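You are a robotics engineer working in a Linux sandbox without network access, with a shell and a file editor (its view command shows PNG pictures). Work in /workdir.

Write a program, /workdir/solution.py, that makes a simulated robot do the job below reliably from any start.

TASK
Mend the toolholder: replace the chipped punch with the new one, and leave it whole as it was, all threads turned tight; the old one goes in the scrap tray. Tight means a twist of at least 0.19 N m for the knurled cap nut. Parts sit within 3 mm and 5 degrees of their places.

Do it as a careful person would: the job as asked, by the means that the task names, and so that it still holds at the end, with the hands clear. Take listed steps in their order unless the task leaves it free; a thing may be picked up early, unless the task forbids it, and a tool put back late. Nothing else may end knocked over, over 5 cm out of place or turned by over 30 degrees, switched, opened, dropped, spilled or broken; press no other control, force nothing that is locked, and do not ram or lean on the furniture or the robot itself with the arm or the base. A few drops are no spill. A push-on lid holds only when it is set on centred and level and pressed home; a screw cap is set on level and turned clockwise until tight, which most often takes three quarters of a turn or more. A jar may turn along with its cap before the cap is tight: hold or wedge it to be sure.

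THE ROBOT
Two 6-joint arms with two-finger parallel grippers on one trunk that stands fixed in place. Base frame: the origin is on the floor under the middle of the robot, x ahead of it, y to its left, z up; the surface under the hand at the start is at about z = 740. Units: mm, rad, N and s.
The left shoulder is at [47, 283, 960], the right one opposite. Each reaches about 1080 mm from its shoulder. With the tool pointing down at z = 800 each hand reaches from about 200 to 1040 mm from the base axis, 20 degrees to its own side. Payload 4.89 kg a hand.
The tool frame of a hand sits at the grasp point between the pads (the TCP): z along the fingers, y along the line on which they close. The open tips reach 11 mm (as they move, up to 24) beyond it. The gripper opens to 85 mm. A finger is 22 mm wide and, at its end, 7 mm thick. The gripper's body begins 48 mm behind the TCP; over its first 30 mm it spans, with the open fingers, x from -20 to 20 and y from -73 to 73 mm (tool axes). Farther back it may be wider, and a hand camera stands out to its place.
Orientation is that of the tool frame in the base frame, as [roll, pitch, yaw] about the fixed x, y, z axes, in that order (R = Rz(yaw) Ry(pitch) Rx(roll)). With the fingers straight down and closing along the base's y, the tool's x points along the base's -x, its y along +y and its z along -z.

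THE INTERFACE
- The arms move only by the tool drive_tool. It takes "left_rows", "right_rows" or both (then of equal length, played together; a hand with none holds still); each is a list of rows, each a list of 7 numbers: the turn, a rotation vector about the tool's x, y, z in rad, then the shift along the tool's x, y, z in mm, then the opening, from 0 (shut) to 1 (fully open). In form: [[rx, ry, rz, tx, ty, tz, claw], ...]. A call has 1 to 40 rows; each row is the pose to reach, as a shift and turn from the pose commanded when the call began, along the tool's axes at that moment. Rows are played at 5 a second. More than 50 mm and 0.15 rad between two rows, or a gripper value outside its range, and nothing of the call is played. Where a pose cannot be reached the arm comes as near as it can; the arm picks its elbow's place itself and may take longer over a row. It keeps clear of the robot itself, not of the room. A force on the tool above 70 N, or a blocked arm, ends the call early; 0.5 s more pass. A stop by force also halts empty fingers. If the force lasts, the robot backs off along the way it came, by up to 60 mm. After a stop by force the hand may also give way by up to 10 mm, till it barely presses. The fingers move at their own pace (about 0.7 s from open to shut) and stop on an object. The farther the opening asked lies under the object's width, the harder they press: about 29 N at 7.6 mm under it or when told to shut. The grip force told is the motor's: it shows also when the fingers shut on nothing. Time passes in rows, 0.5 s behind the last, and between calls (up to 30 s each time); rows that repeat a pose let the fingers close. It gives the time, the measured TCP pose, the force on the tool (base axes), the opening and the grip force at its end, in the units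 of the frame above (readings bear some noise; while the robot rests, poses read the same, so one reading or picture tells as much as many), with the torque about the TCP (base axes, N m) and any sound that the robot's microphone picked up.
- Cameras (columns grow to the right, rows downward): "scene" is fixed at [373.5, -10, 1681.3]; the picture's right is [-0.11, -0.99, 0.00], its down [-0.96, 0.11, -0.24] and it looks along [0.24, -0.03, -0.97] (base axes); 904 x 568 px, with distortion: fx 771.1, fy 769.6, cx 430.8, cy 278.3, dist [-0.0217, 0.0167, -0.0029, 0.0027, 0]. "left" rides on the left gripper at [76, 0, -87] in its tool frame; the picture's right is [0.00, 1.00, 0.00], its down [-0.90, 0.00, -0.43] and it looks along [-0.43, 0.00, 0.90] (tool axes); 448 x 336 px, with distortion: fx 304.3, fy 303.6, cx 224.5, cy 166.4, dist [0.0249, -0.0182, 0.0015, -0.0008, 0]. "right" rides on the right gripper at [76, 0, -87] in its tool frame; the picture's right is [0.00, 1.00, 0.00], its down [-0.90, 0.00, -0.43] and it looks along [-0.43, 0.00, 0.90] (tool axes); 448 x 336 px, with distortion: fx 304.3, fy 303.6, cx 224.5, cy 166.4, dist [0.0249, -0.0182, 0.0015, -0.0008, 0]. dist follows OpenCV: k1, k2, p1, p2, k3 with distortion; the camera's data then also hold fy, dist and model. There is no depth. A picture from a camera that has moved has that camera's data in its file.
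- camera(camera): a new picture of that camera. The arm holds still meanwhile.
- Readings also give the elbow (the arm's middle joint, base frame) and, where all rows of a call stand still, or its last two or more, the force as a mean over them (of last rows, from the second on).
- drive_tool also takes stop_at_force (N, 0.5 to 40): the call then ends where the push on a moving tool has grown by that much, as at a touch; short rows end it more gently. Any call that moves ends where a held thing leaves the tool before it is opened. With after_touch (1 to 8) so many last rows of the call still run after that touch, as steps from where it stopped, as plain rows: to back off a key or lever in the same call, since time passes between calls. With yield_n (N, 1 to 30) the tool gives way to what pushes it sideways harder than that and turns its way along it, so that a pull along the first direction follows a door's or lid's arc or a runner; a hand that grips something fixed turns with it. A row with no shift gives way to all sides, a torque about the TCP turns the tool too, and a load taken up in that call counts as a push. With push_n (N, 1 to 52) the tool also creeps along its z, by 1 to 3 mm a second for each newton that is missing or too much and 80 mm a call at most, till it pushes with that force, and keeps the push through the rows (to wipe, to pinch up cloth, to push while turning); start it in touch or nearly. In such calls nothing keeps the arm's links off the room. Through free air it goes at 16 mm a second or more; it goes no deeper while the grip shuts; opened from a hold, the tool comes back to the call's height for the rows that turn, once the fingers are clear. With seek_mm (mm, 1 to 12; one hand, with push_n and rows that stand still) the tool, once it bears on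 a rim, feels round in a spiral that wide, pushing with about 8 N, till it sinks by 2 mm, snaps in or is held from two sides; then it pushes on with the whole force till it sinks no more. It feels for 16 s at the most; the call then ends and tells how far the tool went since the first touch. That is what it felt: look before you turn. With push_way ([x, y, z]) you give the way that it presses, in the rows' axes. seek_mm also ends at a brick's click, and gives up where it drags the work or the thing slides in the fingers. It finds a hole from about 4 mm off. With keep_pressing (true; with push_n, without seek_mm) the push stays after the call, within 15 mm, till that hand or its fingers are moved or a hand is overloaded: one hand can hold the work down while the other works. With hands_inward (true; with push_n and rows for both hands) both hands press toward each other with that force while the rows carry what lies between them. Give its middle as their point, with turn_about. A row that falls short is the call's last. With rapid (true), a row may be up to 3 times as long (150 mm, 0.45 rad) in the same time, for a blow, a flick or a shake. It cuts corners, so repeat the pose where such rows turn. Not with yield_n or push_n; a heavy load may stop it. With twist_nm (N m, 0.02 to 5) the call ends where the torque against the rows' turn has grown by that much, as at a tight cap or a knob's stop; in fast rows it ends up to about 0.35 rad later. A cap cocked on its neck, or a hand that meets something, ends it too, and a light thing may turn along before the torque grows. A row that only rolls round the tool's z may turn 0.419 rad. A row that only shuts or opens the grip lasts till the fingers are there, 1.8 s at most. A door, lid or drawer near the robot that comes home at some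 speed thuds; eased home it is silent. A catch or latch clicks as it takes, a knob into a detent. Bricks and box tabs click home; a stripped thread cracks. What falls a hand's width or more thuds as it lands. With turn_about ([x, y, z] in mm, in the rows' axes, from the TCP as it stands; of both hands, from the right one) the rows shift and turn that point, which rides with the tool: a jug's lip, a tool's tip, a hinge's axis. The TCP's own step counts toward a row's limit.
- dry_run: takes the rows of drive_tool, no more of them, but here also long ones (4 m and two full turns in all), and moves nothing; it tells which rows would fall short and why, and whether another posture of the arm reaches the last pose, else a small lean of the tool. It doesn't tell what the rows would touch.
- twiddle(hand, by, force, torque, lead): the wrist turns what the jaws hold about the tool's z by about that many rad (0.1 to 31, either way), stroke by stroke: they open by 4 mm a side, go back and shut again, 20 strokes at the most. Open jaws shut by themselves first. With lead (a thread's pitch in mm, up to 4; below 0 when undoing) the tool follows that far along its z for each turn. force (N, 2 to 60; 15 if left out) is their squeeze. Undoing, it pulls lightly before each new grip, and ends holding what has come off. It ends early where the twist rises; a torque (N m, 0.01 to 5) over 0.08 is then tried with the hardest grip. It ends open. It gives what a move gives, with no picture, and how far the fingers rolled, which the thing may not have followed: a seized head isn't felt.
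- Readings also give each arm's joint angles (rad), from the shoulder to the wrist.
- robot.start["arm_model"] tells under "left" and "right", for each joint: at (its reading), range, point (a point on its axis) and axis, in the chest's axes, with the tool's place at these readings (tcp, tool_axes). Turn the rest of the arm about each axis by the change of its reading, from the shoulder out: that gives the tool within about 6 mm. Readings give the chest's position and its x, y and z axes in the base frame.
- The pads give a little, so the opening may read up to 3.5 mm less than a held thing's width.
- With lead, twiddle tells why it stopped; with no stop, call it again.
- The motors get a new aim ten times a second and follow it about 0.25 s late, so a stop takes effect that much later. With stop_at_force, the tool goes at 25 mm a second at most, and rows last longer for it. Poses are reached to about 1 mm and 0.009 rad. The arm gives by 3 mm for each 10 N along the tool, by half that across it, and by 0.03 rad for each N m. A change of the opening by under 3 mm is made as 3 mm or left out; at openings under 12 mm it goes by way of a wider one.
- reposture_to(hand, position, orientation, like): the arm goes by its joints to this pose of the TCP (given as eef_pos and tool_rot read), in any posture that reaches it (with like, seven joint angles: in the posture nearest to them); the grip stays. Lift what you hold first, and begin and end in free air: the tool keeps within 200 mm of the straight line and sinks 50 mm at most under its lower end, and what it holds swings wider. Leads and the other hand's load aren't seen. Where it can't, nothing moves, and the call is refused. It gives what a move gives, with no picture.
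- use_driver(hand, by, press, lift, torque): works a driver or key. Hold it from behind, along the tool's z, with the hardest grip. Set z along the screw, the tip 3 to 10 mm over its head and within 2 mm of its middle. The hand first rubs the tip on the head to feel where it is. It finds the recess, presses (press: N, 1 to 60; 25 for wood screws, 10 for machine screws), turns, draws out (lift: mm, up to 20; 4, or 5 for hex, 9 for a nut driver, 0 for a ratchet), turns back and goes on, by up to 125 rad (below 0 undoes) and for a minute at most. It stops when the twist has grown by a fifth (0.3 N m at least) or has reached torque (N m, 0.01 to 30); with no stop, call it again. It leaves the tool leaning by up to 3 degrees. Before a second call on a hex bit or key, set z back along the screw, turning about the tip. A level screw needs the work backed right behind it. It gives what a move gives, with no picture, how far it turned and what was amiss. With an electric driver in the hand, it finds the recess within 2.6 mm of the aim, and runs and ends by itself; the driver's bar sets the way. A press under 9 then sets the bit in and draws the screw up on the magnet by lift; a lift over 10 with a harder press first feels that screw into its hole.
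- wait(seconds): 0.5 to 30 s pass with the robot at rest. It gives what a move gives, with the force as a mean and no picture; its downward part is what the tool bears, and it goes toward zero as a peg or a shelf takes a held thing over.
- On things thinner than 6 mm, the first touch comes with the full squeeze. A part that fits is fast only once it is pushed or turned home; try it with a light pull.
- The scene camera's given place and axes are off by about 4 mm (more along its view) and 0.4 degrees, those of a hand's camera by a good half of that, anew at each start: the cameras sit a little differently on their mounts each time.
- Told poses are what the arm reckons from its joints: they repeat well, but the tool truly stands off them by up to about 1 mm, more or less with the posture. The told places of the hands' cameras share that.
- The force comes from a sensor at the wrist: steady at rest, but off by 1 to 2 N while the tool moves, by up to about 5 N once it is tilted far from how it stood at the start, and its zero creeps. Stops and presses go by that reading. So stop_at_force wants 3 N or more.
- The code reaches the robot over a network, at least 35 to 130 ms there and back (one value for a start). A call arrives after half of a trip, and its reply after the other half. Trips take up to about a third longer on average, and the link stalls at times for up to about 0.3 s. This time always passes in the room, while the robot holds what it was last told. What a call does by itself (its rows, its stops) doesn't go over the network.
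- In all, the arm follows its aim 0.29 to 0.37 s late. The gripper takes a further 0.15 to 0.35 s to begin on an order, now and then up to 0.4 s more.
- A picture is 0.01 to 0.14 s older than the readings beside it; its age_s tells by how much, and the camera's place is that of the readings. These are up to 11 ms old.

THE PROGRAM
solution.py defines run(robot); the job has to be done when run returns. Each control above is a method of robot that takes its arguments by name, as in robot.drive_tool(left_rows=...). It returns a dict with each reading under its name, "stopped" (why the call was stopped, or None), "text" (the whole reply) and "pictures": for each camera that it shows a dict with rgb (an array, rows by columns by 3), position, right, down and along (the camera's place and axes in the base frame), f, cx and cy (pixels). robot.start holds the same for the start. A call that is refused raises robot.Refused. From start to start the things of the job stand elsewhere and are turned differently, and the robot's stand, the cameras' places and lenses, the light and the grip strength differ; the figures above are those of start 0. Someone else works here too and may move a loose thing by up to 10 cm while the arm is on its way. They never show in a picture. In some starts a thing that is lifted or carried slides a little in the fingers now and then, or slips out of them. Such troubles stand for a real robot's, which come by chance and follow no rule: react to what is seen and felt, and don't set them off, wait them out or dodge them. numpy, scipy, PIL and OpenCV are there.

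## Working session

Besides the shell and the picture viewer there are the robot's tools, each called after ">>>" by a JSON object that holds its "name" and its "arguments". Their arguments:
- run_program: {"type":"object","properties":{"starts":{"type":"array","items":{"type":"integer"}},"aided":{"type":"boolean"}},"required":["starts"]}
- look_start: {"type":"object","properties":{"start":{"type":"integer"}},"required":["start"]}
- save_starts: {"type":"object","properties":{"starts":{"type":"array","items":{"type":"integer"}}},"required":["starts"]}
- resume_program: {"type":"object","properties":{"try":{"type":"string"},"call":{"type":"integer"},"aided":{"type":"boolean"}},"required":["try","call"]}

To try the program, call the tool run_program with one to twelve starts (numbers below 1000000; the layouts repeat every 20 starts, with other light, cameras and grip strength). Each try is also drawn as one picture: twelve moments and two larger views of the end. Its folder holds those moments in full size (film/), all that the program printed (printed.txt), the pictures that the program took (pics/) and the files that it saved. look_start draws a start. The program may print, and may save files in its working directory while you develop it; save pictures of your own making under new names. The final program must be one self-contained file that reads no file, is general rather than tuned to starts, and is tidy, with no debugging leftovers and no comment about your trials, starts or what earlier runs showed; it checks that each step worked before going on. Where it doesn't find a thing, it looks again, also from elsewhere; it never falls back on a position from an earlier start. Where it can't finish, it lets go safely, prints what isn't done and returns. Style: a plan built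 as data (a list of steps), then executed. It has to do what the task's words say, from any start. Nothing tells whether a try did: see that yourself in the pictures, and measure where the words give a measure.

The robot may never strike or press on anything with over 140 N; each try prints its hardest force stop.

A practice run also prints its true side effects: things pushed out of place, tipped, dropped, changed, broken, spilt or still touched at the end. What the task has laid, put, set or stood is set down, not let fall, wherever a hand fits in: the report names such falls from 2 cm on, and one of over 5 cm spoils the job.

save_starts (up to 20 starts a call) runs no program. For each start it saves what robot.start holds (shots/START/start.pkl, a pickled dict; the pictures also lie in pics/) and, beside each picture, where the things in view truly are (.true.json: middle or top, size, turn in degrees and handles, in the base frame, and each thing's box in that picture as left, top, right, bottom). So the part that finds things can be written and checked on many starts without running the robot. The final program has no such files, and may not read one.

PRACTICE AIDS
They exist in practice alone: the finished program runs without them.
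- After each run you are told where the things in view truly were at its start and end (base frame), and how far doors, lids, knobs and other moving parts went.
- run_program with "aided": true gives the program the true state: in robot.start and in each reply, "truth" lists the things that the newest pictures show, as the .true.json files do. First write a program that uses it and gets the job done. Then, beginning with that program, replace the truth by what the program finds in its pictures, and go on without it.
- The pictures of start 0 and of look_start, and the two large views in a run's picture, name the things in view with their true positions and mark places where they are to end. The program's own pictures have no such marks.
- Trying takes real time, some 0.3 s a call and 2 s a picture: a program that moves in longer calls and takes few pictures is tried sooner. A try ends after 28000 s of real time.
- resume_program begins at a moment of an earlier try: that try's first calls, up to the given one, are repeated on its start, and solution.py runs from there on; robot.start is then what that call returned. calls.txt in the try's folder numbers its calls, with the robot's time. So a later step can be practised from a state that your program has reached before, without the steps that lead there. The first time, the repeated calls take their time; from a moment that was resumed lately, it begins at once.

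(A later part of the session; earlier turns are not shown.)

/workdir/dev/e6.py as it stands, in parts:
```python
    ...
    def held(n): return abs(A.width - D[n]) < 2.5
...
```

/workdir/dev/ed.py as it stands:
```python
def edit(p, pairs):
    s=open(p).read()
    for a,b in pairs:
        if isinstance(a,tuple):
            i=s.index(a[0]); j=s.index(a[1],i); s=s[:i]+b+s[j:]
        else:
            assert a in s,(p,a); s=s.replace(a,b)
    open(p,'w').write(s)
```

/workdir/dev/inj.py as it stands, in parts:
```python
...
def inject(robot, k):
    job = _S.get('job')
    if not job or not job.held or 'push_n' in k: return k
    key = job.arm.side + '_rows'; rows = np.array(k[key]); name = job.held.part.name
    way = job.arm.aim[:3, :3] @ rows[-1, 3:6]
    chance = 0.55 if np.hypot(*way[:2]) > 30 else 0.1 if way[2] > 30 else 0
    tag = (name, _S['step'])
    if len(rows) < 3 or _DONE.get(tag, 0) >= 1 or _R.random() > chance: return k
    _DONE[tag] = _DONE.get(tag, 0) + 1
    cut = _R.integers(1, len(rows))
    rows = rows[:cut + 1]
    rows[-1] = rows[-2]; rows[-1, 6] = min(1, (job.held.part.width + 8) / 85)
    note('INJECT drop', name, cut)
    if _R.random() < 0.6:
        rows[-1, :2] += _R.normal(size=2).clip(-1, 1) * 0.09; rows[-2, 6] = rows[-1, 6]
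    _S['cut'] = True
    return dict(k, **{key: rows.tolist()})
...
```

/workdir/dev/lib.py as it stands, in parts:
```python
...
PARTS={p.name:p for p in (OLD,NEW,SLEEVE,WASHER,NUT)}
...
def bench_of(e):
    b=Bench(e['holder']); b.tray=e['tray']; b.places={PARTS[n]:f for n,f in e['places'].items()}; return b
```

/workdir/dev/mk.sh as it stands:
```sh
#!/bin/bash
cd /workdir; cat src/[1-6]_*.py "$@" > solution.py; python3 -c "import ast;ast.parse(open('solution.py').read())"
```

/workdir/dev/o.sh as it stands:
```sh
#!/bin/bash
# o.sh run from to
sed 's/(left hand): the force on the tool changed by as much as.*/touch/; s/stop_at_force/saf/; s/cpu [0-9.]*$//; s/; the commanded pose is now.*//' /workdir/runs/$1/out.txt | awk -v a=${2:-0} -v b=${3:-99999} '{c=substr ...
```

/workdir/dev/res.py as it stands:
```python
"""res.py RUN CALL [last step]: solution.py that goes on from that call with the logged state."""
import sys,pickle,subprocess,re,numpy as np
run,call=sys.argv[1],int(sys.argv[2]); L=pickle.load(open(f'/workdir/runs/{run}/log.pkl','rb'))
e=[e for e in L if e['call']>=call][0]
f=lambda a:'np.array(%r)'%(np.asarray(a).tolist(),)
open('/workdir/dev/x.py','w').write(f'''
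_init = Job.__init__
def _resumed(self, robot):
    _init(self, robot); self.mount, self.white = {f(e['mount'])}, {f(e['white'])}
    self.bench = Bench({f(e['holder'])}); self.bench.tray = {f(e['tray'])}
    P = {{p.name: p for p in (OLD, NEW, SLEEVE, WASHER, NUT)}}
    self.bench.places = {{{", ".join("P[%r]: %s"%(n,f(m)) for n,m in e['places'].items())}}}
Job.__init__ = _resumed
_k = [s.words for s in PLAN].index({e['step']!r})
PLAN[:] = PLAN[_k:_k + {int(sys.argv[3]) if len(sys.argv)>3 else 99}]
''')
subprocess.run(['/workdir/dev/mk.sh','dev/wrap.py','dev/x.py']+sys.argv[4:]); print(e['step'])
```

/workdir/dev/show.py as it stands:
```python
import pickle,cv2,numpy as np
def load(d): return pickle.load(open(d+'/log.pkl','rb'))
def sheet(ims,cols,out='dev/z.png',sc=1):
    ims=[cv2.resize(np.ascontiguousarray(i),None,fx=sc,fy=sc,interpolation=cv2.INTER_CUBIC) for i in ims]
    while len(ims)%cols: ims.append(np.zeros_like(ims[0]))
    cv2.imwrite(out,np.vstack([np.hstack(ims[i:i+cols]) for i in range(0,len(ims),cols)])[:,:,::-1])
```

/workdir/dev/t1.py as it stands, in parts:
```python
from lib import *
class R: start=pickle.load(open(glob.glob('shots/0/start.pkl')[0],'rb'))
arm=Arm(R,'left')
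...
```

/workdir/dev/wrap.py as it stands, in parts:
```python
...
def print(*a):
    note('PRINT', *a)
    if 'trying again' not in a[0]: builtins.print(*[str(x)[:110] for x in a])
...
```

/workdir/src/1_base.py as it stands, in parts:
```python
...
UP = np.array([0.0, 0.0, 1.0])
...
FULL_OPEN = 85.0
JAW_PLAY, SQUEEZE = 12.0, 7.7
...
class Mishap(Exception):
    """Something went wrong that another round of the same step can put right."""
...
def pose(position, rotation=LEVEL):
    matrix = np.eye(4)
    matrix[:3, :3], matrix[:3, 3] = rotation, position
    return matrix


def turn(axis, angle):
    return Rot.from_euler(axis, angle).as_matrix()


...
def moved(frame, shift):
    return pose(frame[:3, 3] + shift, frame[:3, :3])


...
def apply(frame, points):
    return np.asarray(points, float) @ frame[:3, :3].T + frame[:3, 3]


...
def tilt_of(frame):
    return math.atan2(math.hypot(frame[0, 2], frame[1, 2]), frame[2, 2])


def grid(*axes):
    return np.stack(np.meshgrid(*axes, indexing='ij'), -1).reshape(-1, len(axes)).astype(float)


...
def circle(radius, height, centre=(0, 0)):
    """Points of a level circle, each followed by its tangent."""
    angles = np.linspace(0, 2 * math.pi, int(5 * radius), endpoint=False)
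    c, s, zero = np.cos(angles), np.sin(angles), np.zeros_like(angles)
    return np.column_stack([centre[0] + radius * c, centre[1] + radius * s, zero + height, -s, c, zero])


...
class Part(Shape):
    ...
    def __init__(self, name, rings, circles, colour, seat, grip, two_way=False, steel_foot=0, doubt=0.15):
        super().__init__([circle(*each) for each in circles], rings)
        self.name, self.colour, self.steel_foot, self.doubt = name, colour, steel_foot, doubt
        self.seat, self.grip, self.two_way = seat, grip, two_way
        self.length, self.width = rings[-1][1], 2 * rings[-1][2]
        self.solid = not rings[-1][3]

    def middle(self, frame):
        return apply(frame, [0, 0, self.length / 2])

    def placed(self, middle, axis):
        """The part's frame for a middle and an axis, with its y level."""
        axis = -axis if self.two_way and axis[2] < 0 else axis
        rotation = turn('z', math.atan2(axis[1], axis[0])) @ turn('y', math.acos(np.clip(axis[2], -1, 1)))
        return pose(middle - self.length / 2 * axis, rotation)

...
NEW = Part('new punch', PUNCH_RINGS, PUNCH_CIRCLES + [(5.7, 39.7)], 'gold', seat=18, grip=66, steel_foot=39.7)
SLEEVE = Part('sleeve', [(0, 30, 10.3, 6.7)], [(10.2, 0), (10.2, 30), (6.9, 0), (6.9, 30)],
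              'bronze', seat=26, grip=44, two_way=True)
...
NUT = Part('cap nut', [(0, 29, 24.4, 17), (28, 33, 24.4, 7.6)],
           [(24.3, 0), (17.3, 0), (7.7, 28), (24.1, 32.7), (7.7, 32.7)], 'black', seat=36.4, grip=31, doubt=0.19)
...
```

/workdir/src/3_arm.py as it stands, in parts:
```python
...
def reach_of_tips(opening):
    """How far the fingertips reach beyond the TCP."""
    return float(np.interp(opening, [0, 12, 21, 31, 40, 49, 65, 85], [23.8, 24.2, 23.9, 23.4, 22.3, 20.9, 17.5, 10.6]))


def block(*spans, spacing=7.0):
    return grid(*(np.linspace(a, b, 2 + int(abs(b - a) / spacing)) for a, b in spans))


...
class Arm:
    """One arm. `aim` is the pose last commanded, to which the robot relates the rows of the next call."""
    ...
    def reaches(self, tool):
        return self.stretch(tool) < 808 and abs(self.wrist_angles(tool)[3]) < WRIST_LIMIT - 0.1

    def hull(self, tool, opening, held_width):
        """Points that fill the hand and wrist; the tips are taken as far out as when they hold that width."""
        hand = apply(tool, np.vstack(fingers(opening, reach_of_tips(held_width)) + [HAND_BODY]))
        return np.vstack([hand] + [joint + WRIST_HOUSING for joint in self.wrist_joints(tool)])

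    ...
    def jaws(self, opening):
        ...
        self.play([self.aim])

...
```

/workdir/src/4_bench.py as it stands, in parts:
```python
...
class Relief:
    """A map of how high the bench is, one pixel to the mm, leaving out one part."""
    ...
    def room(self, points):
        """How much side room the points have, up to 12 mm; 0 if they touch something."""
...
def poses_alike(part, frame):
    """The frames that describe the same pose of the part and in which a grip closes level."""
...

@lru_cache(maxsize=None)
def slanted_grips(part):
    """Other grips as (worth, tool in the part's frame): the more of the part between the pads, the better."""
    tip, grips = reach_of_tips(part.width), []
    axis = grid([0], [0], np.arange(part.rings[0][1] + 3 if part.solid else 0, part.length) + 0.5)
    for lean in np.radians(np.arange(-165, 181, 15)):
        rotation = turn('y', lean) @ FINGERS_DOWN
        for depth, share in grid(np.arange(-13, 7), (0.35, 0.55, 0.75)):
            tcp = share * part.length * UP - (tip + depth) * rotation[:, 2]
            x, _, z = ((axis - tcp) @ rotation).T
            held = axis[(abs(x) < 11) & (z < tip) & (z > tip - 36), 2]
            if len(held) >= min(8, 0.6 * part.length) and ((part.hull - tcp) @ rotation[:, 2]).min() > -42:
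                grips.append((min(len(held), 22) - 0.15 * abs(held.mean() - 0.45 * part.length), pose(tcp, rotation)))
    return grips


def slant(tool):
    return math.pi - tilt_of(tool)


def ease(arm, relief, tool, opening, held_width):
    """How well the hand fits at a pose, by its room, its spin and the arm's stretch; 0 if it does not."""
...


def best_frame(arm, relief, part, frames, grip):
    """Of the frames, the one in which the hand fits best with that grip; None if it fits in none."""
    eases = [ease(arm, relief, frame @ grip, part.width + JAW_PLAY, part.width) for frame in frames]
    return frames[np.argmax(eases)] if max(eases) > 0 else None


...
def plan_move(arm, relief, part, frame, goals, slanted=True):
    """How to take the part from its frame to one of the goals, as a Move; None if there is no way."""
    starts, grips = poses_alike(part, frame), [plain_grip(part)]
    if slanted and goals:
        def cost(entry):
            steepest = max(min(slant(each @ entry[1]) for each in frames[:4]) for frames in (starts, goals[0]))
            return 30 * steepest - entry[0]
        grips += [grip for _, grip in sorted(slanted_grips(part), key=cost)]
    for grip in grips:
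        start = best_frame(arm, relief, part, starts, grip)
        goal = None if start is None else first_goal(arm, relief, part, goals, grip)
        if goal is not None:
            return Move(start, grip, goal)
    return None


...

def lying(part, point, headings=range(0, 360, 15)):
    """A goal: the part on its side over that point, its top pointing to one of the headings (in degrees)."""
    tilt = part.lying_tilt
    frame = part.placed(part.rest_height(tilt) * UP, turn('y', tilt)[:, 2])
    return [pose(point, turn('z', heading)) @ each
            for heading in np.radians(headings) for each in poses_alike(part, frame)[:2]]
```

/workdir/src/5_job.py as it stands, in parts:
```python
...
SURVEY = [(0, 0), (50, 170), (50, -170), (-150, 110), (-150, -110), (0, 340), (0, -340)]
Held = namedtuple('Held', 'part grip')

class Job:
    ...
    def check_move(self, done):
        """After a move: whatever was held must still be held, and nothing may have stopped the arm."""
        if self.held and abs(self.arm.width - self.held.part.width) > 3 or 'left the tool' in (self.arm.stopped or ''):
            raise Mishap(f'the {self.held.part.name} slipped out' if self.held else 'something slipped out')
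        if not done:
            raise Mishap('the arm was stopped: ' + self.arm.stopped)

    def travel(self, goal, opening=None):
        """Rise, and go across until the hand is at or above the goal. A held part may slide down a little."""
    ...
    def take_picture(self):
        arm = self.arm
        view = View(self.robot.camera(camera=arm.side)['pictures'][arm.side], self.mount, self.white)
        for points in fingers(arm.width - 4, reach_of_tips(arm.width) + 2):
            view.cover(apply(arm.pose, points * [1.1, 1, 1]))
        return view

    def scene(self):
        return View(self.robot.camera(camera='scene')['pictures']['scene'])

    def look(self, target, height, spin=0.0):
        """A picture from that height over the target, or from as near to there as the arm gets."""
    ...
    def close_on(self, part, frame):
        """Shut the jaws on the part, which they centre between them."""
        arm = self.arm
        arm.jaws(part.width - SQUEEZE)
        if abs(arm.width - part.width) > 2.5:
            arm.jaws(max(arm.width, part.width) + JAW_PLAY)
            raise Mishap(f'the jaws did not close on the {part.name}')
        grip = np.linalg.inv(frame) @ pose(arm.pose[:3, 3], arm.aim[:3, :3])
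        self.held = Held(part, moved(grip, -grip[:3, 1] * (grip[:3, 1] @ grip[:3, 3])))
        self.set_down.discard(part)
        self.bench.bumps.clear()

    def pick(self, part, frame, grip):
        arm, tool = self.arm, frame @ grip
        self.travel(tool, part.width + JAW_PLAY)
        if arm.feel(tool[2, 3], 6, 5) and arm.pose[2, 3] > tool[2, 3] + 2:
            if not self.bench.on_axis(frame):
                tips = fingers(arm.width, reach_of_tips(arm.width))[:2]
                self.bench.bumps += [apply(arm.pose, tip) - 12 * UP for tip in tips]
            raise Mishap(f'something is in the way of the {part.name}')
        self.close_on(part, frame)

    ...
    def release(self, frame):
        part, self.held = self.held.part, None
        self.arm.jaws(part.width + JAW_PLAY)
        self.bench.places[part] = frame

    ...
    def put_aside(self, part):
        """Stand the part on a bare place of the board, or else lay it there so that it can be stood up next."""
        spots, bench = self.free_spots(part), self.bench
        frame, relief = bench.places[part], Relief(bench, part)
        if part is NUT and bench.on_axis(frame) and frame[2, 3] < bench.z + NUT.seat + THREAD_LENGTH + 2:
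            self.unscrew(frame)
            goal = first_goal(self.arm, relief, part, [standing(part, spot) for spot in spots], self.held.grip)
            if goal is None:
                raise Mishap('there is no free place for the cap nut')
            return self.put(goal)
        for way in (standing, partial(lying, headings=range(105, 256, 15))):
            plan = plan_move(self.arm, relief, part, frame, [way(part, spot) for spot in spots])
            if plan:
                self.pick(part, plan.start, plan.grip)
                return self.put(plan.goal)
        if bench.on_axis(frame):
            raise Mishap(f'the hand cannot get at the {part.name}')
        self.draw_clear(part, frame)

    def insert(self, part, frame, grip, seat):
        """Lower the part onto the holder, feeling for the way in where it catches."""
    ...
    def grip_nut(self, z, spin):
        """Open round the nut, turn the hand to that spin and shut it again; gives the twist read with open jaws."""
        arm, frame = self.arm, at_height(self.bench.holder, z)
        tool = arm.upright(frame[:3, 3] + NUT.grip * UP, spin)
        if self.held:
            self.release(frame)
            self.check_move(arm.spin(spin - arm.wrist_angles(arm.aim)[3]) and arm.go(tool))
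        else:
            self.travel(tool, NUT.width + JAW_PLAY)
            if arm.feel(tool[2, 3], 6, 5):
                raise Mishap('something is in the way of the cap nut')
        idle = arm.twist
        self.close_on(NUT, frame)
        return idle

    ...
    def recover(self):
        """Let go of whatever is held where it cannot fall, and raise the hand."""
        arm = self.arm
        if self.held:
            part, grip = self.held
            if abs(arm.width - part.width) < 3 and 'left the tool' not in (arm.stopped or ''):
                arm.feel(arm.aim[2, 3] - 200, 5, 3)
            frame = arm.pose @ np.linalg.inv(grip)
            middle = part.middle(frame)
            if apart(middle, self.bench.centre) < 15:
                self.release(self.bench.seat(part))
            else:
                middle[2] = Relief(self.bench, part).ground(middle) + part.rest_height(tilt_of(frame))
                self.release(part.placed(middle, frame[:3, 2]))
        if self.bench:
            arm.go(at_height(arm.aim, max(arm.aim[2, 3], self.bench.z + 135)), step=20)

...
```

```bash
cd /workdir && cp -r src dev/src_v1 && cat > dev/e1.py <<'E'
import sys; sys.path.insert(0,'dev')
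from ed import edit
edit('src/1_base.py',[
("""    def placed(self, middle, axis):""",
'''    def span(self, grip):
        """How wide the part is between the pads; `grip` is the tool in the part's frame."""
        return self.length if abs(grip[2, 1]) > 0.9 else self.width

    def placed(self, middle, axis):'''),
])
edit('src/3_arm.py',[
("""def block(*spans""",
'''def opening_for(width):
    return min(width + JAW_PLAY, FULL_OPEN)


def block(*spans'''),
])
edit('src/4_bench.py',[
("""def slant(tool):""",
'''@lru_cache(maxsize=None)
def end_grips(part):
    """Grips on the two ends of a lying part, for where its sides leave no room; the fullest first."""
    tip, radius, grips = reach_of_tips(part.length), part.width / 2, []
    rim = circle(radius, 0)[:, :2]
    for lean, side, aside, depth in grid(np.radians(np.arange(-45, 46, 15)), (-1, 1), (-8, -4, 0, 4, 8),
                                         np.arange(radius - 1, -radius, -1.5)):
        rotation = turn('ZYZ', [lean, math.pi / 2, side * math.pi / 2]) @ turn('z', 0)
        rotation = turn('z', lean) @ np.array([[0, 0, 1], [side, 0, 0], [0, side, 0]])
        covered = np.mean((abs(rim[:, 0] - aside) < 11) & (rim[:, 1] < depth))
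        if covered > 0.33:
            tcp = part.length / 2 * UP + rotation @ [aside, 0, depth - tip]
            grips.append((0.3 * abs(lean) - covered, pose(tcp, rotation)))
    return [grip for _, grip in sorted(grips, key=lambda entry: entry[0])]


def slant(tool):'''.replace("        rotation = turn('ZYZ', [lean, math.pi / 2, side * math.pi / 2]) @ turn('z', 0)\n","")),
("""    eases = [ease(arm, relief, frame @ grip, part.width + JAW_PLAY, part.width) for frame in frames]
""","""    width = part.span(grip)
    eases = [ease(arm, relief, frame @ grip, opening_for(width), width) for frame in frames]
"""),
("""        grips += [grip for _, grip in sorted(slanted_grips(part), key=cost)]
""","""        grips += [grip for _, grip in sorted(slanted_grips(part), key=cost)] + end_grips(part)
"""),
])
edit('src/5_job.py',[
("Held = namedtuple('Held', 'part grip')","Held = namedtuple('Held', 'part grip width')"),
("abs(self.arm.width - self.held.part.width) > 3","abs(self.arm.width - self.held.width) > 3"),
(("""        arm = self.arm
        arm.jaws(part.width - SQUEEZE)
        if abs(arm.width""","        self.set_down.discard"),
"""        arm = self.arm
        width = part.span(np.linalg.inv(frame) @ arm.aim)
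        arm.jaws(width - SQUEEZE)
        if abs(arm.width - width) > 2.5:
            arm.jaws(opening_for(max(arm.width, width)))
            raise Mishap(f'the jaws did not close on the {part.name}')
        grip = np.linalg.inv(frame) @ pose(arm.pose[:3, 3], arm.aim[:3, :3])
        across = grip[:3, 1]
        self.held = Held(part, moved(grip, across * (across @ (part.length / 2 * UP - grip[:3, 3]))), width)
"""),
("self.travel(tool, part.width + JAW_PLAY)","self.travel(tool, opening_for(part.span(grip)))"),
("""        part, self.held = self.held.part, None
        self.arm.jaws(part.width + JAW_PLAY)
""","""        (part, _, width), self.held = self.held, None
        self.arm.jaws(opening_for(width))
"""),
("self.travel(tool, NUT.width + JAW_PLAY)","self.travel(tool, opening_for(NUT.width))"),
("""            part, grip = self.held
            if abs(arm.width - part.width) < 3""","""            part, grip, width = self.held
            if abs(arm.width - width) < 3"""),
("for way in (standing, partial(lying, headings=range(105, 256, 15))):","for way in (standing, partial(lying, headings=range(105, 256, 15)), lying):"),
])
edit('dev/inj.py',[("job.held.part.width + 8","job.held.width + 8")])
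E
python3 dev/e1.py && cat > dev/t2.py <<'E'
from lib import *
class R: start=pickle.load(open(glob.glob('shots/0/start.pkl')[0],'rb'))
arm=Arm(R,'left')
for p in PARTS.values(): print(p.name,len(end_grips(p)),len(slanted_grips(p)),np.linalg.det(end_grips(p)[0][:3,:3]),end_grips(p)[0][:3,3])
for run,call,part in (('025_start203',213,NEW),('025_start207',240,SLEEVE),('025_start208',150,NEW),('025_start208',190,NEW),('025_start208',230,NEW)):
    e=[e for e in load('runs/'+run) if e['call']>=call][0]; bench=bench_of(e)
    frame=bench.places[part]; relief=Relief(bench,part)
    spots=apply(bench.holder,[[-70,90,0],[-80,-70,0],[0,120,0]])
    print(run,part.middle(frame)-bench.centre,frame[:3,2],e['truth'][part.name]['centre'])
    for way in (standing, partial(lying, headings=range(105, 256, 15)), lying):
        t=time.time(); p=plan_move(arm,relief,part,frame,[way(part,s) for s in spots])
        print('  ',p and 'span %.0f head %.0f slant %.0f %.0f grip %s room %d'%(part.span(p.grip),math.degrees(math.atan2(p.goal[1,2],p.goal[0,2])),math.degrees(slant(p.start@p.grip)),math.degrees(slant(p.goal@p.grip)),p.grip[:3,3].round(),relief.room(arm.hull(p.start@p.grip,opening_for(part.span(p.grip)),part.span(p.grip)))),'t %.1f'%(time.time()-t))
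E
python3 dev/t2.py
```

```text
chipped punch 364 1259 1.0 [-9.49  4.   37.  ]
new punch 364 1259 1.0 [-9.49  4.   37.  ]
sleeve 532 1190 1.0 [-14.15   0.    15.  ]
washer 350 944 1.0 [-9.77  8.    4.  ]Traceback (most recent call last):
  File "/workdir/dev/t2.py", line 4, in <module>
    for p in PARTS.values(): print(p.name,len(end_grips(p)),len(slanted_grips(p)),np.linalg.det(end_grips(p)[0][:3,:3]),end_grips(p)[0][:3,3])
                                                                                                ~~~~~~~~~~~~^^^
IndexError: list index out of range
```

```bash
cd /workdir && cat > dev/e1.py <<'E'
import sys; sys.path.insert(0,'dev')
from ed import edit
edit('src/4_bench.py',[
(("    tip, radius, grips = reach_of_tips(part.length)","def slant(tool)"),
'''    (_, _, outer, inner), tip, grips = part.rings[-1], reach_of_tips(part.length), []
    face = np.array([point for point in grid(*[np.arange(-25, 26)] * 2) if inner <= np.hypot(*point) < outer])
    for lean, side, aside, depth in grid(np.radians(np.arange(-45, 46, 15)), (-1, 1), (-8, -4, 0, 4, 8),
                                         np.arange(outer - 1, -outer, -1.5)):
        rotation = turn('z', lean) @ np.array([[0, 0, 1], [side, 0, 0], [0, side, 0]])
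        area = np.sum((abs(face[:, 0] - aside) < 11) & (face[:, 1] < depth))
        if area > 50:
            tcp = part.length / 2 * UP + rotation @ [aside, 0, depth - tip]
            grips.append((30 * abs(lean) + abs(aside) - min(area, 100), pose(tcp, rotation)))
    return [grip for _, grip in sorted(grips, key=lambda entry: entry[0])]


'''),
])
E
python3 dev/e1.py && python3 dev/t2.py
```

```text
chipped punch 252 1259 1.0 [-9.49  0.   37.  ]
new punch 252 1259 1.0 [-9.49  0.   37.  ]
sleeve 714 1190 1.0 [-14.15   0.    15.  ]
washer 1232 944 1.0 [-9.77  0.    4.  ]
cap nut 2072 1210 1.0 [ 0.24  0.   16.5 ]
025_start203 [40.66 -6.02 30.78] [ 0.62 -0.3  -0.72] [901.0, 54.0, 782.0]
   None t 0.3
   None t 0.5
   None t 1.3
025_start207 [142.37  15.63  -1.7 ] [-0. -1.  0.] [853.0, -74.0, 751.0]
   None t 1.1
   span 30 head 105 slant 30 30 grip [-21.   7.  15.] room 1 t 0.9
   span 30 head 105 slant 30 30 grip [-21.   7.  15.] room 1 t 0.9
025_start208 [141.46 -38.92  -3.57] [ 0.08 -0.99 -0.07] [803.0, 68.0, 748.0]
   None t 0.6
   None t 0.6
   None t 0.6
025_start208 [136.74   9.99  -3.57] [-0.03 -1.   -0.07] [798.0, 121.0, 748.0]
   None t 0.6
   None t 0.6
   None t 0.6
025_start208 [139.96   9.11  -3.56] [-0.06 -1.   -0.07] [799.0, 126.0, 748.0]
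   None t 0.6
   None t 0.6
   None t 0.6
```

```bash
cd /workdir && cat > dev/t3.py <<'E'
from lib import *
class R: start=pickle.load(open(glob.glob('shots/0/start.pkl')[0],'rb'))
arm=Arm(R,'left')
e=[e for e in load('runs/025_start203') if e['call']>=213][0]; bench=bench_of(e); part=NEW
frame=bench.places[part]; relief=Relief(bench,part)
spot=apply(bench.holder,[-70,90,0])
for w,g in slanted_grips(part):
    if best_frame(arm,relief,part,poses_alike(part,frame),g) is not None:
        ts=[f@g for f in lying(part,spot)]; ts=[t for t in ts if slant(t)<1.6 and arm.reaches(t)]
        if w>15: print('%.0f'%w,g[:3,3],g[:3,2],len(ts),ts and ('%.0f'%math.degrees(slant(ts[0])),max(relief.room(arm.hull(t,24,12)) for t in ts)))
print()
for call in (150,190,230):
    e=[e for e in load('runs/025_start208') if e['call']>=call][0]; bench=bench_of(e)
    frame=bench.places[part]; relief=Relief(bench,part)
    (_, _, outer, inner), tip, out = part.rings[-1], reach_of_tips(part.length), []
    face = np.array([point for point in grid(*[np.arange(-25, 26)] * 2) if inner <= np.hypot(*point) < outer])
    for lean, side, aside, depth in grid(np.radians(np.arange(-45, 46, 15)), (-1, 1), np.arange(-12,13,2), np.arange(outer - 1, -outer, -1)):
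        rotation = turn('z', lean) @ np.array([[0, 0, 1], [side, 0, 0], [0, side, 0]])
        area = np.sum((abs(face[:, 0] - aside) < 11) & (face[:, 1] < depth))
        g=pose(part.length / 2 * UP + rotation @ [aside, 0, depth - tip],rotation)
        if area>10 and best_frame(arm,relief,part,poses_alike(part,frame),g) is not None: out.append((int(area),round(math.degrees(lean)),float(aside),round(float(depth),1)))
    print(call,sorted(out)[::-1][:6])
E
python3 dev/t3.py | tail -40
```

```text
21 [-6.52  0.   16.37] [0.26 0.   0.97] 14 ('71', 0)
21 [-6.78  0.   15.4 ] [0.26 0.   0.97] 14 ('71', 0)
21 [-7.04  0.   14.43] [0.26 0.   0.97] 14 ('71', 0)
22 [-7.04  0.   29.23] [0.26 0.   0.97] 14 ('71', 0)
21 [-7.3   0.   13.47] [0.26 0.   0.97] 14 ('71', 0)
22 [-7.3   0.   28.27] [0.26 0.   0.97] 14 ('71', 0)
21 [-7.56  0.   12.5 ] [0.26 0.   0.97] 14 ('71', 0)
22 [-7.56  0.   27.3 ] [0.26 0.   0.97] 14 ('71', 0)
20 [-7.81  0.   11.54] [0.26 0.   0.97] 14 ('71', 0)
22 [-7.81  0.   26.34] [0.26 0.   0.97] 14 ('71', 0)
21 [-6.6   0.   14.47] [0.5  0.   0.87] 15 ('56', 0)
22 [-6.6   0.   29.27] [0.5  0.   0.87] 16 ('56', 0)
21 [-7.1   0.   13.61] [0.5  0.   0.87] 15 ('56', 0)
22 [-7.1   0.   28.41] [0.5  0.   0.87] 16 ('56', 0)
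21 [-7.6   0.   12.74] [0.5  0.   0.87] 15 ('56', 0)
22 [-7.6   0.   27.54] [0.5  0.   0.87] 16 ('56', 0)
22 [-8.1   0.   26.68] [0.5  0.   0.87] 16 ('56', 0)
22 [-8.6   0.   25.81] [0.5  0.   0.87] 16 ('56', 0)
22 [-9.1   0.   24.94] [0.5  0.   0.87] 16 ('56', 0)
22 [-9.6   0.   24.08] [0.5  0.   0.87] 15 ('56', 0)
22 [-10.1    0.    23.21] [0.5  0.   0.87] 15 ('56', 0)
16 [-10.6    0.     7.55] [0.5  0.   0.87] 15 ('56', 0)
22 [-10.6    0.    22.35] [0.5  0.   0.87] 15 ('56', 0)
22 [-11.1    0.    21.48] [0.5  0.   0.87] 15 ('56', 0)
22 [-11.6    0.    20.61] [0.5  0.   0.87] 15 ('56', 0)
22 [-12.1    0.    19.75] [0.5  0.   0.87] 15 ('56', 0)
20 [-12.1    0.    34.55] [0.5  0.   0.87] 16 ('56', 0)
20 [-12.6    0.    18.88] [0.5  0.   0.87] 15 ('56', 0)
18 [-12.6    0.    33.68] [0.5  0.   0.87] 16 ('56', 0)
18 [-13.1    0.    18.02] [0.5  0.   0.87] 15 ('56', 0)
17 [-13.1    0.    32.82] [0.5  0.   0.87] 16 ('56', 0)
17 [-13.6    0.    17.15] [0.5  0.   0.87] 15 ('56', 0)
18 [-13.6    0.    31.95] [0.5  0.   0.87] 16 ('56', 0)
16 [-14.1    0.    16.28] [0.5  0.   0.87] 15 ('56', 0)
17 [-14.1    0.    31.08] [0.5  0.   0.87] 16 ('56', 0)
15 [-14.6    0.    15.42] [0.5  0.   0.87] 15 ('56', 0)

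150 [(29, 45, 8.0, -1.1), (21, 45, 10.0, -1.1), (21, 45, 8.0, -2.1), (15, 45, 10.0, -2.1), (13, 45, 12.0, -1.1), (13, 45, 8.0, -3.1)]
190 []
230 []
```

```bash
cd /workdir && cat > dev/e1.py <<'E'
import sys; sys.path.insert(0,'dev')
from ed import edit
edit('src/1_base.py',[
("        self.solid = not rings[-1][3]\n","        self.solid = not rings[-1][3]\n        self.thickness = rings[0][1] if self.solid else self.length\n"),
("return self.length if abs(grip[2, 1]) > 0.9 else self.width","return self.thickness if abs(grip[2, 1]) > 0.9 else self.width"),
])
edit('src/4_bench.py',[
(("@lru_cache(maxsize=None)\ndef end_grips","def slant(tool)"),
'''@lru_cache(maxsize=None)
def face_grips(part):
    """Grips on the flat faces of a lying part (of a punch, on those of its head), the fullest first."""
    (_, _, outer, inner), tip, grips = part.rings[0], reach_of_tips(part.thickness), []
    face = np.array([point for point in grid(*[np.arange(-25, 26)] * 2) if inner <= np.hypot(*point) < outer])
    deepest = 0.5 - part.width / 2 if part.solid else outer - 1
    for lean, side, aside, depth in grid(np.radians(np.arange(-45, 46, 15)), (-1, 1), (-8, -4, 0, 4, 8),
                                         np.arange(deepest, -outer, -1.5)):
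        rotation = turn('z', lean) @ np.array([[0, 0, 1], [side, 0, 0], [0, side, 0]])
        area = np.sum((abs(face[:, 0] - aside) < 11) & (face[:, 1] < depth))
        if area > 45:
            tcp = part.thickness / 2 * UP + rotation @ [aside, 0, depth - tip]
            grips.append((30 * abs(lean) + abs(aside) - min(area, 100), pose(tcp, rotation)))
    return [grip for _, grip in sorted(grips, key=lambda entry: entry[0])]


'''),
("end_grips(part)","face_grips(part)"),
(("def lying(part, point","    frame = part.placed(part.rest_height"),
'''def lying(part, point, headings=range(0, 360, 15), tilt=None):
    """A goal: the part on its side, or at that tilt, over a point; its top points to a heading (in degrees)."""
    tilt = part.lying_tilt if tilt is None else tilt
'''),
])
edit('src/5_job.py',[
("part.length / 2 * UP - grip[:3, 3]","part.thickness / 2 * UP - grip[:3, 3]"),
("        for way in (standing, partial(lying, headings=range(105, 256, 15)), lying):",
 "        for way in (standing, partial(lying, headings=range(105, 256, 15)), partial(lying, tilt=tilt_of(frame))):"),
])
E
python3 dev/e1.py && sed -i 's/end_grips/face_grips/g; s/range(105, 256, 15)), lying)/range(105, 256, 15)), partial(lying,tilt=tilt_of(frame)))/' dev/t2.py && python3 dev/t2.py; dev/o.sh 025_start208 128 150 | grep -v "candid\|recog" | cut -c1-160
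```

```text
chipped punch 56 1259 1.0 [-29.47   0.     4.  ]
new punch 56 1259 1.0 [-29.47   0.     4.  ]
sleeve 714 1190 1.0 [-14.15   0.    15.  ]
washer 1232 944 1.0 [-9.77  0.    4.  ]
cap nut 2114 1210 1.0 [ 0.24  0.   16.5 ]
025_start203 [40.66 -6.02 30.78] [ 0.62 -0.3  -0.72] [901.0, 54.0, 782.0]
   None t 0.3
   None t 0.5
   span 12 head 0 slant 14 14 grip [-9.  0. 25.] room 6 t 0.1
025_start207 [142.37  15.63  -1.7 ] [-0. -1.  0.] [853.0, -74.0, 751.0]
   None t 1.1
   span 30 head 105 slant 30 30 grip [-21.   7.  15.] room 1 t 0.8
   span 30 head 105 slant 30 30 grip [-21.   7.  15.] room 1 t 0.8
025_start208 [141.46 -38.92  -3.57] [ 0.08 -0.99 -0.07] [803.0, 68.0, 748.0]
   None t 0.5
   span 8 head -105 slant 4 4 grip [-29.   0.   4.] room 3 t 0.5
   span 8 head -90 slant 4 4 grip [-29.   0.   4.] room 3 t 0.5
025_start208 [136.74   9.99  -3.57] [-0.03 -1.   -0.07] [798.0, 121.0, 748.0]
   None t 0.6
   span 8 head -105 slant 4 4 grip [-29.   0.   4.] room 6 t 0.5
   span 8 head -90 slant 4 4 grip [-29.   0.   4.] room 6 t 0.6
025_start208 [139.96   9.11  -3.56] [-0.06 -1.   -0.07] [799.0, 126.0, 748.0]
   None t 0.6
   span 8 head -105 slant 4 4 grip [-29.   0.   4.] room 3 t 0.6
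   span 8 head -90 slant 4 4 grip [-29.   0.   4.] room 3 t 0.6
[133 294] inspect new punch [667.9  88.9 767.1] t0 -> [808.1 101.6 752.1] t94 TRUE [810.0, 65.0, 749.0] t94 err [ 0.6 -0.2  0.5] 
[137 308]    drive 31 {'saf': 4} [810.5, 65.0, 779.9] F [-0.1, -0.5, 2.1] tw 0.02 w 0.0 stopped in row 31 touch
[138 310]    drive 8 {'push_n': 4} [805.7, 95.4, 780.0] F [-0.1, -3.2, 4.8] tw -0.01 w 0.0  
[138 310] draw_clear new punch [808.1 101.6 752.1] t94 -> None  
[143 318] inspect new punch [804.3 123.7 752.1] t94 -> [802.7 129.5 752.1] t94 TRUE [805.0, 93.0, 748.0] t94 err [ 0.6 -0.3  1.5] 
[147 332]    drive 31 {'saf': 4} [805.3, 93.1, 779.9] F [0.0, -1.3, 1.1] tw 0.03 w 0.0 stopped in row 31 touch
[148 335]    drive 8 {'push_n': 4} [800.3, 61.7, 779.3] F [0.0, 1.6, 4.9] tw -0.01 w 0.0  
[148 335] draw_clear new punch [802.7 129.5 752.1] t94 -> None  
```

```bash
cd /workdir && python3 dev/res.py 025_start208 134 1
```

```text
put in the new punch
```

>>> {"name": "resume_program", "arguments": {"try": "025_start208", "call": 133, "aided": true}}

```text
start 208: the program ran to its end; ended at 393 s after 45 calls; force stops 0; side effects: holder punch is still touched; picture: runs/027_start208/film.png
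truly, at the start (base frame, mm): punch middle [694.0, 26.0, 789.0], turned 117.0 degrees; knurled cap nut middle [660.0, 110.0, 805.0], turned -90.0 degrees; chipped punch middle [660.0, 110.0, 807.0], turned -90.0 degrees; holder scrap top [670.0, -85.0, 756.0], turned -90.0 degrees; toolholder middle [660.0, 110.0, 774.0], turned -90.0 degrees; scrap tray middle [670.0, -85.0, 766.0], turned -90.0 degrees; toolholder board middle [660.0, 110.0, 749.0], turned -90.0 degrees
truly, at the end (base frame, mm): punch middle [660.0, 110.0, 807.0], turned -161.0 degrees; clamping sleeve middle [575.0, 277.0, 767.0], turned -87.0 degrees; thrust washer middle [647.0, 238.0, 756.0], turned -87.0 degrees; knurled cap nut middle [573.0, 190.0, 768.0], turned -38.0 degrees; chipped punch middle [671.0, -85.0, 765.0], turned 19.0 degrees; holder scrap top [670.0, -85.0, 756.0], turned -90.0 degrees; toolholder middle [660.0, 110.0, 774.0], turned -89.0 degrees; toolholder board middle [660.0, 110.0, 749.0], turned -90.0 degrees; scrap tray middle [670.0, -85.0, 766.0], turned -90.0 degrees; toolholder leaflet middle [923.0, 126.0, 873.0], turned -90.0 degrees; cloth middle [576.0, -570.0, 761.0], its own corners [[486.0, -655.0, 750.0], [486.0, -549.0, 747.0], [654.0, -565.0, 741.0], [588.0, -673.0, 746.0]], 23% lying open
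The toolholder is mended.
```

```bash
cd /workdir && dev/o.sh 027_start208 | grep -v "candid\|recog" | cut -c1-170;  python3 dev/res.py 025_start207 224 1; dev/o.sh 025_start207 218 228 | grep -v "candid\|recog" | cut -c1-160
```

```text
[0 0] == put in the new punch
[4 298] inspect new punch [808.1 101.6 752.1] t94 -> [808.6 101.4 752.1] t94 TRUE [810.0, 65.0, 749.0] t94 err [ 1.  -0.4  0.5] 
[8 311]    drive 24 {'saf': 6} [809.3, 95.4, 782.0] F [-0.1, -0.4, 1.8] tw 0.04 w 20.3  
[9 312]    drive 1 {} [809.2, 95.3, 781.9] F [-0.2, -1.2, 3.0] tw 0.0 w 8.2  
[9 312] close_on new punch [808.6 101.4 752.1] t94 -> None  
[10 315]    drive 9 {'saf': 9} [808.9, 95.2, 821.7] F [-0.2, -0.1, -1.2] tw -0.02 w 8.2  
[12 318]    drive 4 {'saf': 5} [742.8, 244.8, 804.1] F [-0.5, -0.9, -0.5] tw 0.01 w 8.2  
[13 321]    drive 13 {'saf': 4} [743.1, 244.9, 793.9] F [-0.1, -0.9, 1.4] tw 0.02 w 8.2 stopped in row 8 touch
[14 322]    drive 1 {} [743.1, 244.9, 794.0] F [-0.2, -0.9, 0.7] tw 0.02 w 19.9  
[14 322] put [744.1 250.4 764.1] t94 -> None  
[19 328] inspect new punch [744.1 250.4 764.1] t94 -> [744.1 251.2 764.1] t94 TRUE [734.0, 216.0, 760.0] t94 err [ 0.6 -0.5  1.5] 
[23 343]    drive 27 {'saf': 6} [733.0, 208.6, 778.3] F [-1.1, 1.3, 1.1] tw -0.15 w 24.2  
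[24 345]    drive 1 {} [733.0, 208.6, 778.2] F [-0.5, 1.2, 1.5] tw -0.12 w 11.7  
[24 345] close_on new punch [744.1 251.2 764.1] t94 -> None  
[25 348]    drive 12 {'saf': 9} [732.9, 208.8, 837.7] F [-0.8, 0.7, -0.5] tw -0.15 w 11.7  
[27 356]    drive 7 {'saf': 5} [552.1, 113.2, 805.4] F [0.4, 1.1, -0.4] tw -0.13 w 11.7  
[28 358]    drive 14 {'saf': 4} [552.5, 113.2, 796.1] F [0.7, 1.0, 1.2] tw -0.12 w 11.7 stopped in row 8 touch
[29 359]    drive 1 {} [552.4, 113.1, 796.1] F [0.2, 1.0, 0.7] tw -0.1 w 24.2  
[29 359] put [568.4 108.7 753.1] t0 -> None  
[34 367] inspect new punch [568.4 108.7 753.1] t0 -> [569.5 108.5 753.1] t0 TRUE [569.0, 109.0, 789.0] t0 err [ 0.5 -0.5  1.1] 
[37 375]    drive 16 {'saf': 6} [569.4, 108.4, 819.2] F [-0.3, -0.6, 0.6] tw 0.01 w 23.0  
[38 376]    drive 1 {} [569.4, 108.4, 819.2] F [-0.6, -1.0, 0.9] tw 0.01 w 12.1  
[38 376] close_on new punch [569.5 108.5 753.1] t0 -> None  
[39 380]    drive 14 {'saf': 9} [569.6, 108.5, 886.0] F [-0.6, -0.6, -0.8] tw -0.01 w 12.1  
[41 386]    drive 19 {'saf': 6} [660.6, 110.0, 837.5] F [-0.1, -1.2, 0.7] tw 0.0 w 12.1 stopped in row 19 touch
[42 388]    drive 1 {} [660.6, 110.0, 837.6] F [0.2, -0.7, 0.7] tw 0.01 w 24.2  
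[42 388] insert new punch [569.5 108.5 753.1] t0 [ 0.  0. 66.] t180 [660.3 109.9 771.1] t0 -> None  
[45 393]    drive 12 {'saf': 4} [660.8, 110.1, 868.8] F [-0.7, -0.2, 1.9] tw 0.02 w 0.0 stopped in row 12 touch
[45 393] gauge 0 92 -> 91.90  
[45 393] PRINT The toolholder is mended.
put the sleeve back
[223 453] inspect sleeve [727.1 -73.2 766.2] t0 -> [852.8 -88.6 750.5] t90 TRUE [853.0, -74.0, 751.0] t90 err [-0.3  0.4 -0.5] 
[225 457] PRINT put the sleeve back: the hand cannot get at the sleeve; trying again
```

>>> {"name": "resume_program", "arguments": {"try": "025_start207", "call": 223, "aided": true}}

```text
start 207: the program ran to its end; ended at 567 s after 45 calls; force stops 0; side effects: holder sleeve is still touched; picture: runs/028_start207/film.png
truly, at the start (base frame, mm): punch middle [729.0, 80.0, 789.0], turned -56.0 degrees; knurled cap nut middle [710.0, -90.0, 805.0], turned -90.0 degrees; chipped punch middle [710.0, -90.0, 807.0], turned -90.0 degrees; holder scrap top [720.0, -285.0, 756.0], turned -90.0 degrees; scrap tray middle [720.0, -285.0, 766.0], turned -90.0 degrees; toolholder middle [710.0, -90.0, 774.0], turned -90.0 degrees; toolholder board middle [710.0, -90.0, 749.0], turned -90.0 degrees
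truly, at the end (base frame, mm): clamping sleeve middle [710.0, -90.0, 793.0], turned -76.0 degrees; thrust washer middle [652.0, -145.0, 756.0], turned -84.0 degrees; knurled cap nut middle [624.0, 6.0, 768.0], turned -32.0 degrees; chipped punch middle [759.0, -293.0, 764.0], turned 176.0 degrees; holder scrap top [720.0, -284.0, 756.0], turned -90.0 degrees; toolholder middle [710.0, -90.0, 774.0], turned -89.0 degrees; toolholder board middle [710.0, -90.0, 749.0], turned -90.0 degrees; scrap tray middle [720.0, -284.0, 766.0], turned -90.0 degrees; toolholder leaflet middle [965.0, -40.0, 873.0], turned -91.0 degrees; cloth middle [626.0, -770.0, 761.0], its own corners [[536.0, -855.0, 750.0], [536.0, -749.0, 747.0], [704.0, -764.0, 741.0], [638.0, -873.0, 746.0]], 23% lying open
The toolholder is mended.
```

```bash
cd /workdir && dev/o.sh 028_start207 0 20 | grep -v "candid\|recog" | cut -c1-170;  python3 dev/res.py 025_start203 207 1
```

```text
[0 0] == put the sleeve back
[4 458] inspect sleeve [852.8 -88.6 750.5] t90 -> [852.4 -58.3 750.5] t90 TRUE [853.0, -74.0, 751.0] t90 err [-0.4  0.7 -0.5] 
[8 474]    drive 26 {'saf': 6} [846.7, -73.7, 771.4] F [0.3, 0.3, 0.7] tw 0.01 w 41.4  
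[9 476]    drive 1 {} [846.7, -73.7, 771.5] F [0.5, 0.7, 0.4] tw 0.0 w 30.0  
[9 476] close_on sleeve [852.7 -88.3 750.5] t90 -> None  
[10 478]    drive 7 {'saf': 9} [847.0, -74.0, 803.2] F [0.4, 0.1, -0.5] tw 0.01 w 30.0  
[12 486]    drive 2 {'saf': 5} [717.2, 36.7, 793.6] F [0.5, 0.7, -0.1] tw 0.04 w 30.0  
[13 488]    drive 13 {'saf': 4} [717.0, 36.9, 784.8] F [0.3, 0.2, 1.4] tw 0.03 w 30.0 stopped in row 7 touch
[14 489]    drive 1 {} [717.0, 36.9, 784.8] F [0.1, 0.1, 0.8] tw 0.01 w 42.6  
[14 489] put [715.4  53.3 762.5] t90 -> None  
[19 496] inspect sleeve [715.4  53.3 762.5] t90 -> [705.   24.6 762.5] t90 TRUE [709.0, 39.0, 763.0] t90 err [-0.   0.1 -0.5] 
put in the new punch
```

>>> {"name": "resume_program", "arguments": {"try": "025_start203", "call": 206, "aided": true}}

```text
start 203: the program ran to its end; ended at 593 s after 80 calls; force stops 0; side effects: holder punch is still touched; picture: runs/029_start203/film.png
truly, at the start (base frame, mm): punch middle [937.0, 125.0, 789.0], turned 66.0 degrees; knurled cap nut middle [860.0, 60.0, 805.0], turned -90.0 degrees; chipped punch middle [860.0, 60.0, 807.0], turned -90.0 degrees; holder scrap top [870.0, -135.0, 756.0], turned -90.0 degrees; scrap tray middle [870.0, -135.0, 766.0], turned -90.0 degrees
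truly, at the end (base frame, mm): punch middle [860.0, 61.0, 807.0], turned 42.0 degrees; clamping sleeve middle [790.0, 213.0, 767.0], turned -91.0 degrees; thrust washer middle [846.0, 188.0, 756.0], turned -91.0 degrees; knurled cap nut middle [767.0, 146.0, 768.0], turned 38.0 degrees; chipped punch middle [865.0, -134.0, 765.0], turned 0.0 degrees; toolholder middle [860.0, 60.0, 774.0], turned -89.0 degrees; toolholder board middle [860.0, 60.0, 749.0], turned -90.0 degrees; scrap tray middle [870.0, -135.0, 766.0], turned -90.0 degrees; toolholder leaflet middle [1114.0, 43.0, 873.0], turned -92.0 degrees
The toolholder is mended.
```

```bash
cd /workdir && dev/o.sh 029_start203 | grep -v "candid\|recog\|drive" | cut -c1-170;  dev/mk.sh dev/wrap.py dev/inj.py; cat dev/sum.sh
```

```text
[0 0] == put in the new punch
[4 420] inspect new punch [877.1  65.9 809.2] t136 -> [877.1  66.  809.2] t136 TRUE [901.0, 54.0, 782.0] t136 err [-0.9  0.8  0.5] 
[9 433] close_on new punch [877.1  66.  809.2] t136 -> None  
[14 445] put [742.1  58.6 809.2] t136 -> None  
[19 452] inspect new punch [742.1  58.6 809.2] t136 -> [728.   59.  748.6] t94 TRUE [763.0, 58.0, 761.0] t94 err [  1.9  -0.5 -15. ] 
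[23 465] PRINT put in the new punch: something is in the way of the new punch; trying again
[29 474] inspect new punch [728.   59.  748.6] t94 -> [727.7  60.  754.9] t94 TRUE [764.0, 58.0, 760.0] t94 err [ 0.6  1.1 -7.7] 
[34 489] draw_clear new punch [727.7  60.  754.9] t94 -> None  
[39 495] inspect new punch [705.3  60.  754.9] t94 -> [704.8  54.5 762.7] t94 TRUE [743.0, 57.0, 758.0] t90 err [-1.3 -0.8  2.1] 
[44 509] close_on new punch [704.8  54.5 762.7] t94 -> None  
[49 519] put [786.9 -57.  762.7] t94 -> None  
[54 528] inspect new punch [786.9 -57.  762.7] t94 -> [785.4 -55.5 762.7] t94 TRUE [777.0, -20.0, 760.0] t94 err [-0.4  0.3  0.1] 
[59 544] close_on new punch [785.4 -55.5 762.7] t94 -> None  
[64 558] put [767.6  66.5 751.7] t0 -> None  
[69 565] inspect new punch [767.6  66.5 751.7] t0 -> [767.5  65.9 751.7] t0 TRUE [768.0, 66.0, 789.0] t0 err [-0.5 -0.1 -0.3] 
[73 576] close_on new punch [767.5  65.9 751.7] t0 -> None  
[77 587] insert new punch [767.5  65.9 751.7] t0 [ 0.  0. 66.] t180 [859.7  60.4 769.7] t0 -> None  
[80 593] gauge 0 92 -> 91.90  
[80 593] PRINT The toolholder is mended.
#!/bin/bash
for d in /workdir/runs/$1_*; do echo "#### $(basename $d)"; /workdir/dev/o.sh $(basename $d) | grep -E "INJECT|PRINT|draw_clear|hunt|Error|SHORT|-> None *$|inspect.* t[1-9]" | grep -vE "close_on|insert |put .* -> None|hunt new punch|slipped out" | sed 's/; trying again//; s/PRINT//' | cut -c1-175; done
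```

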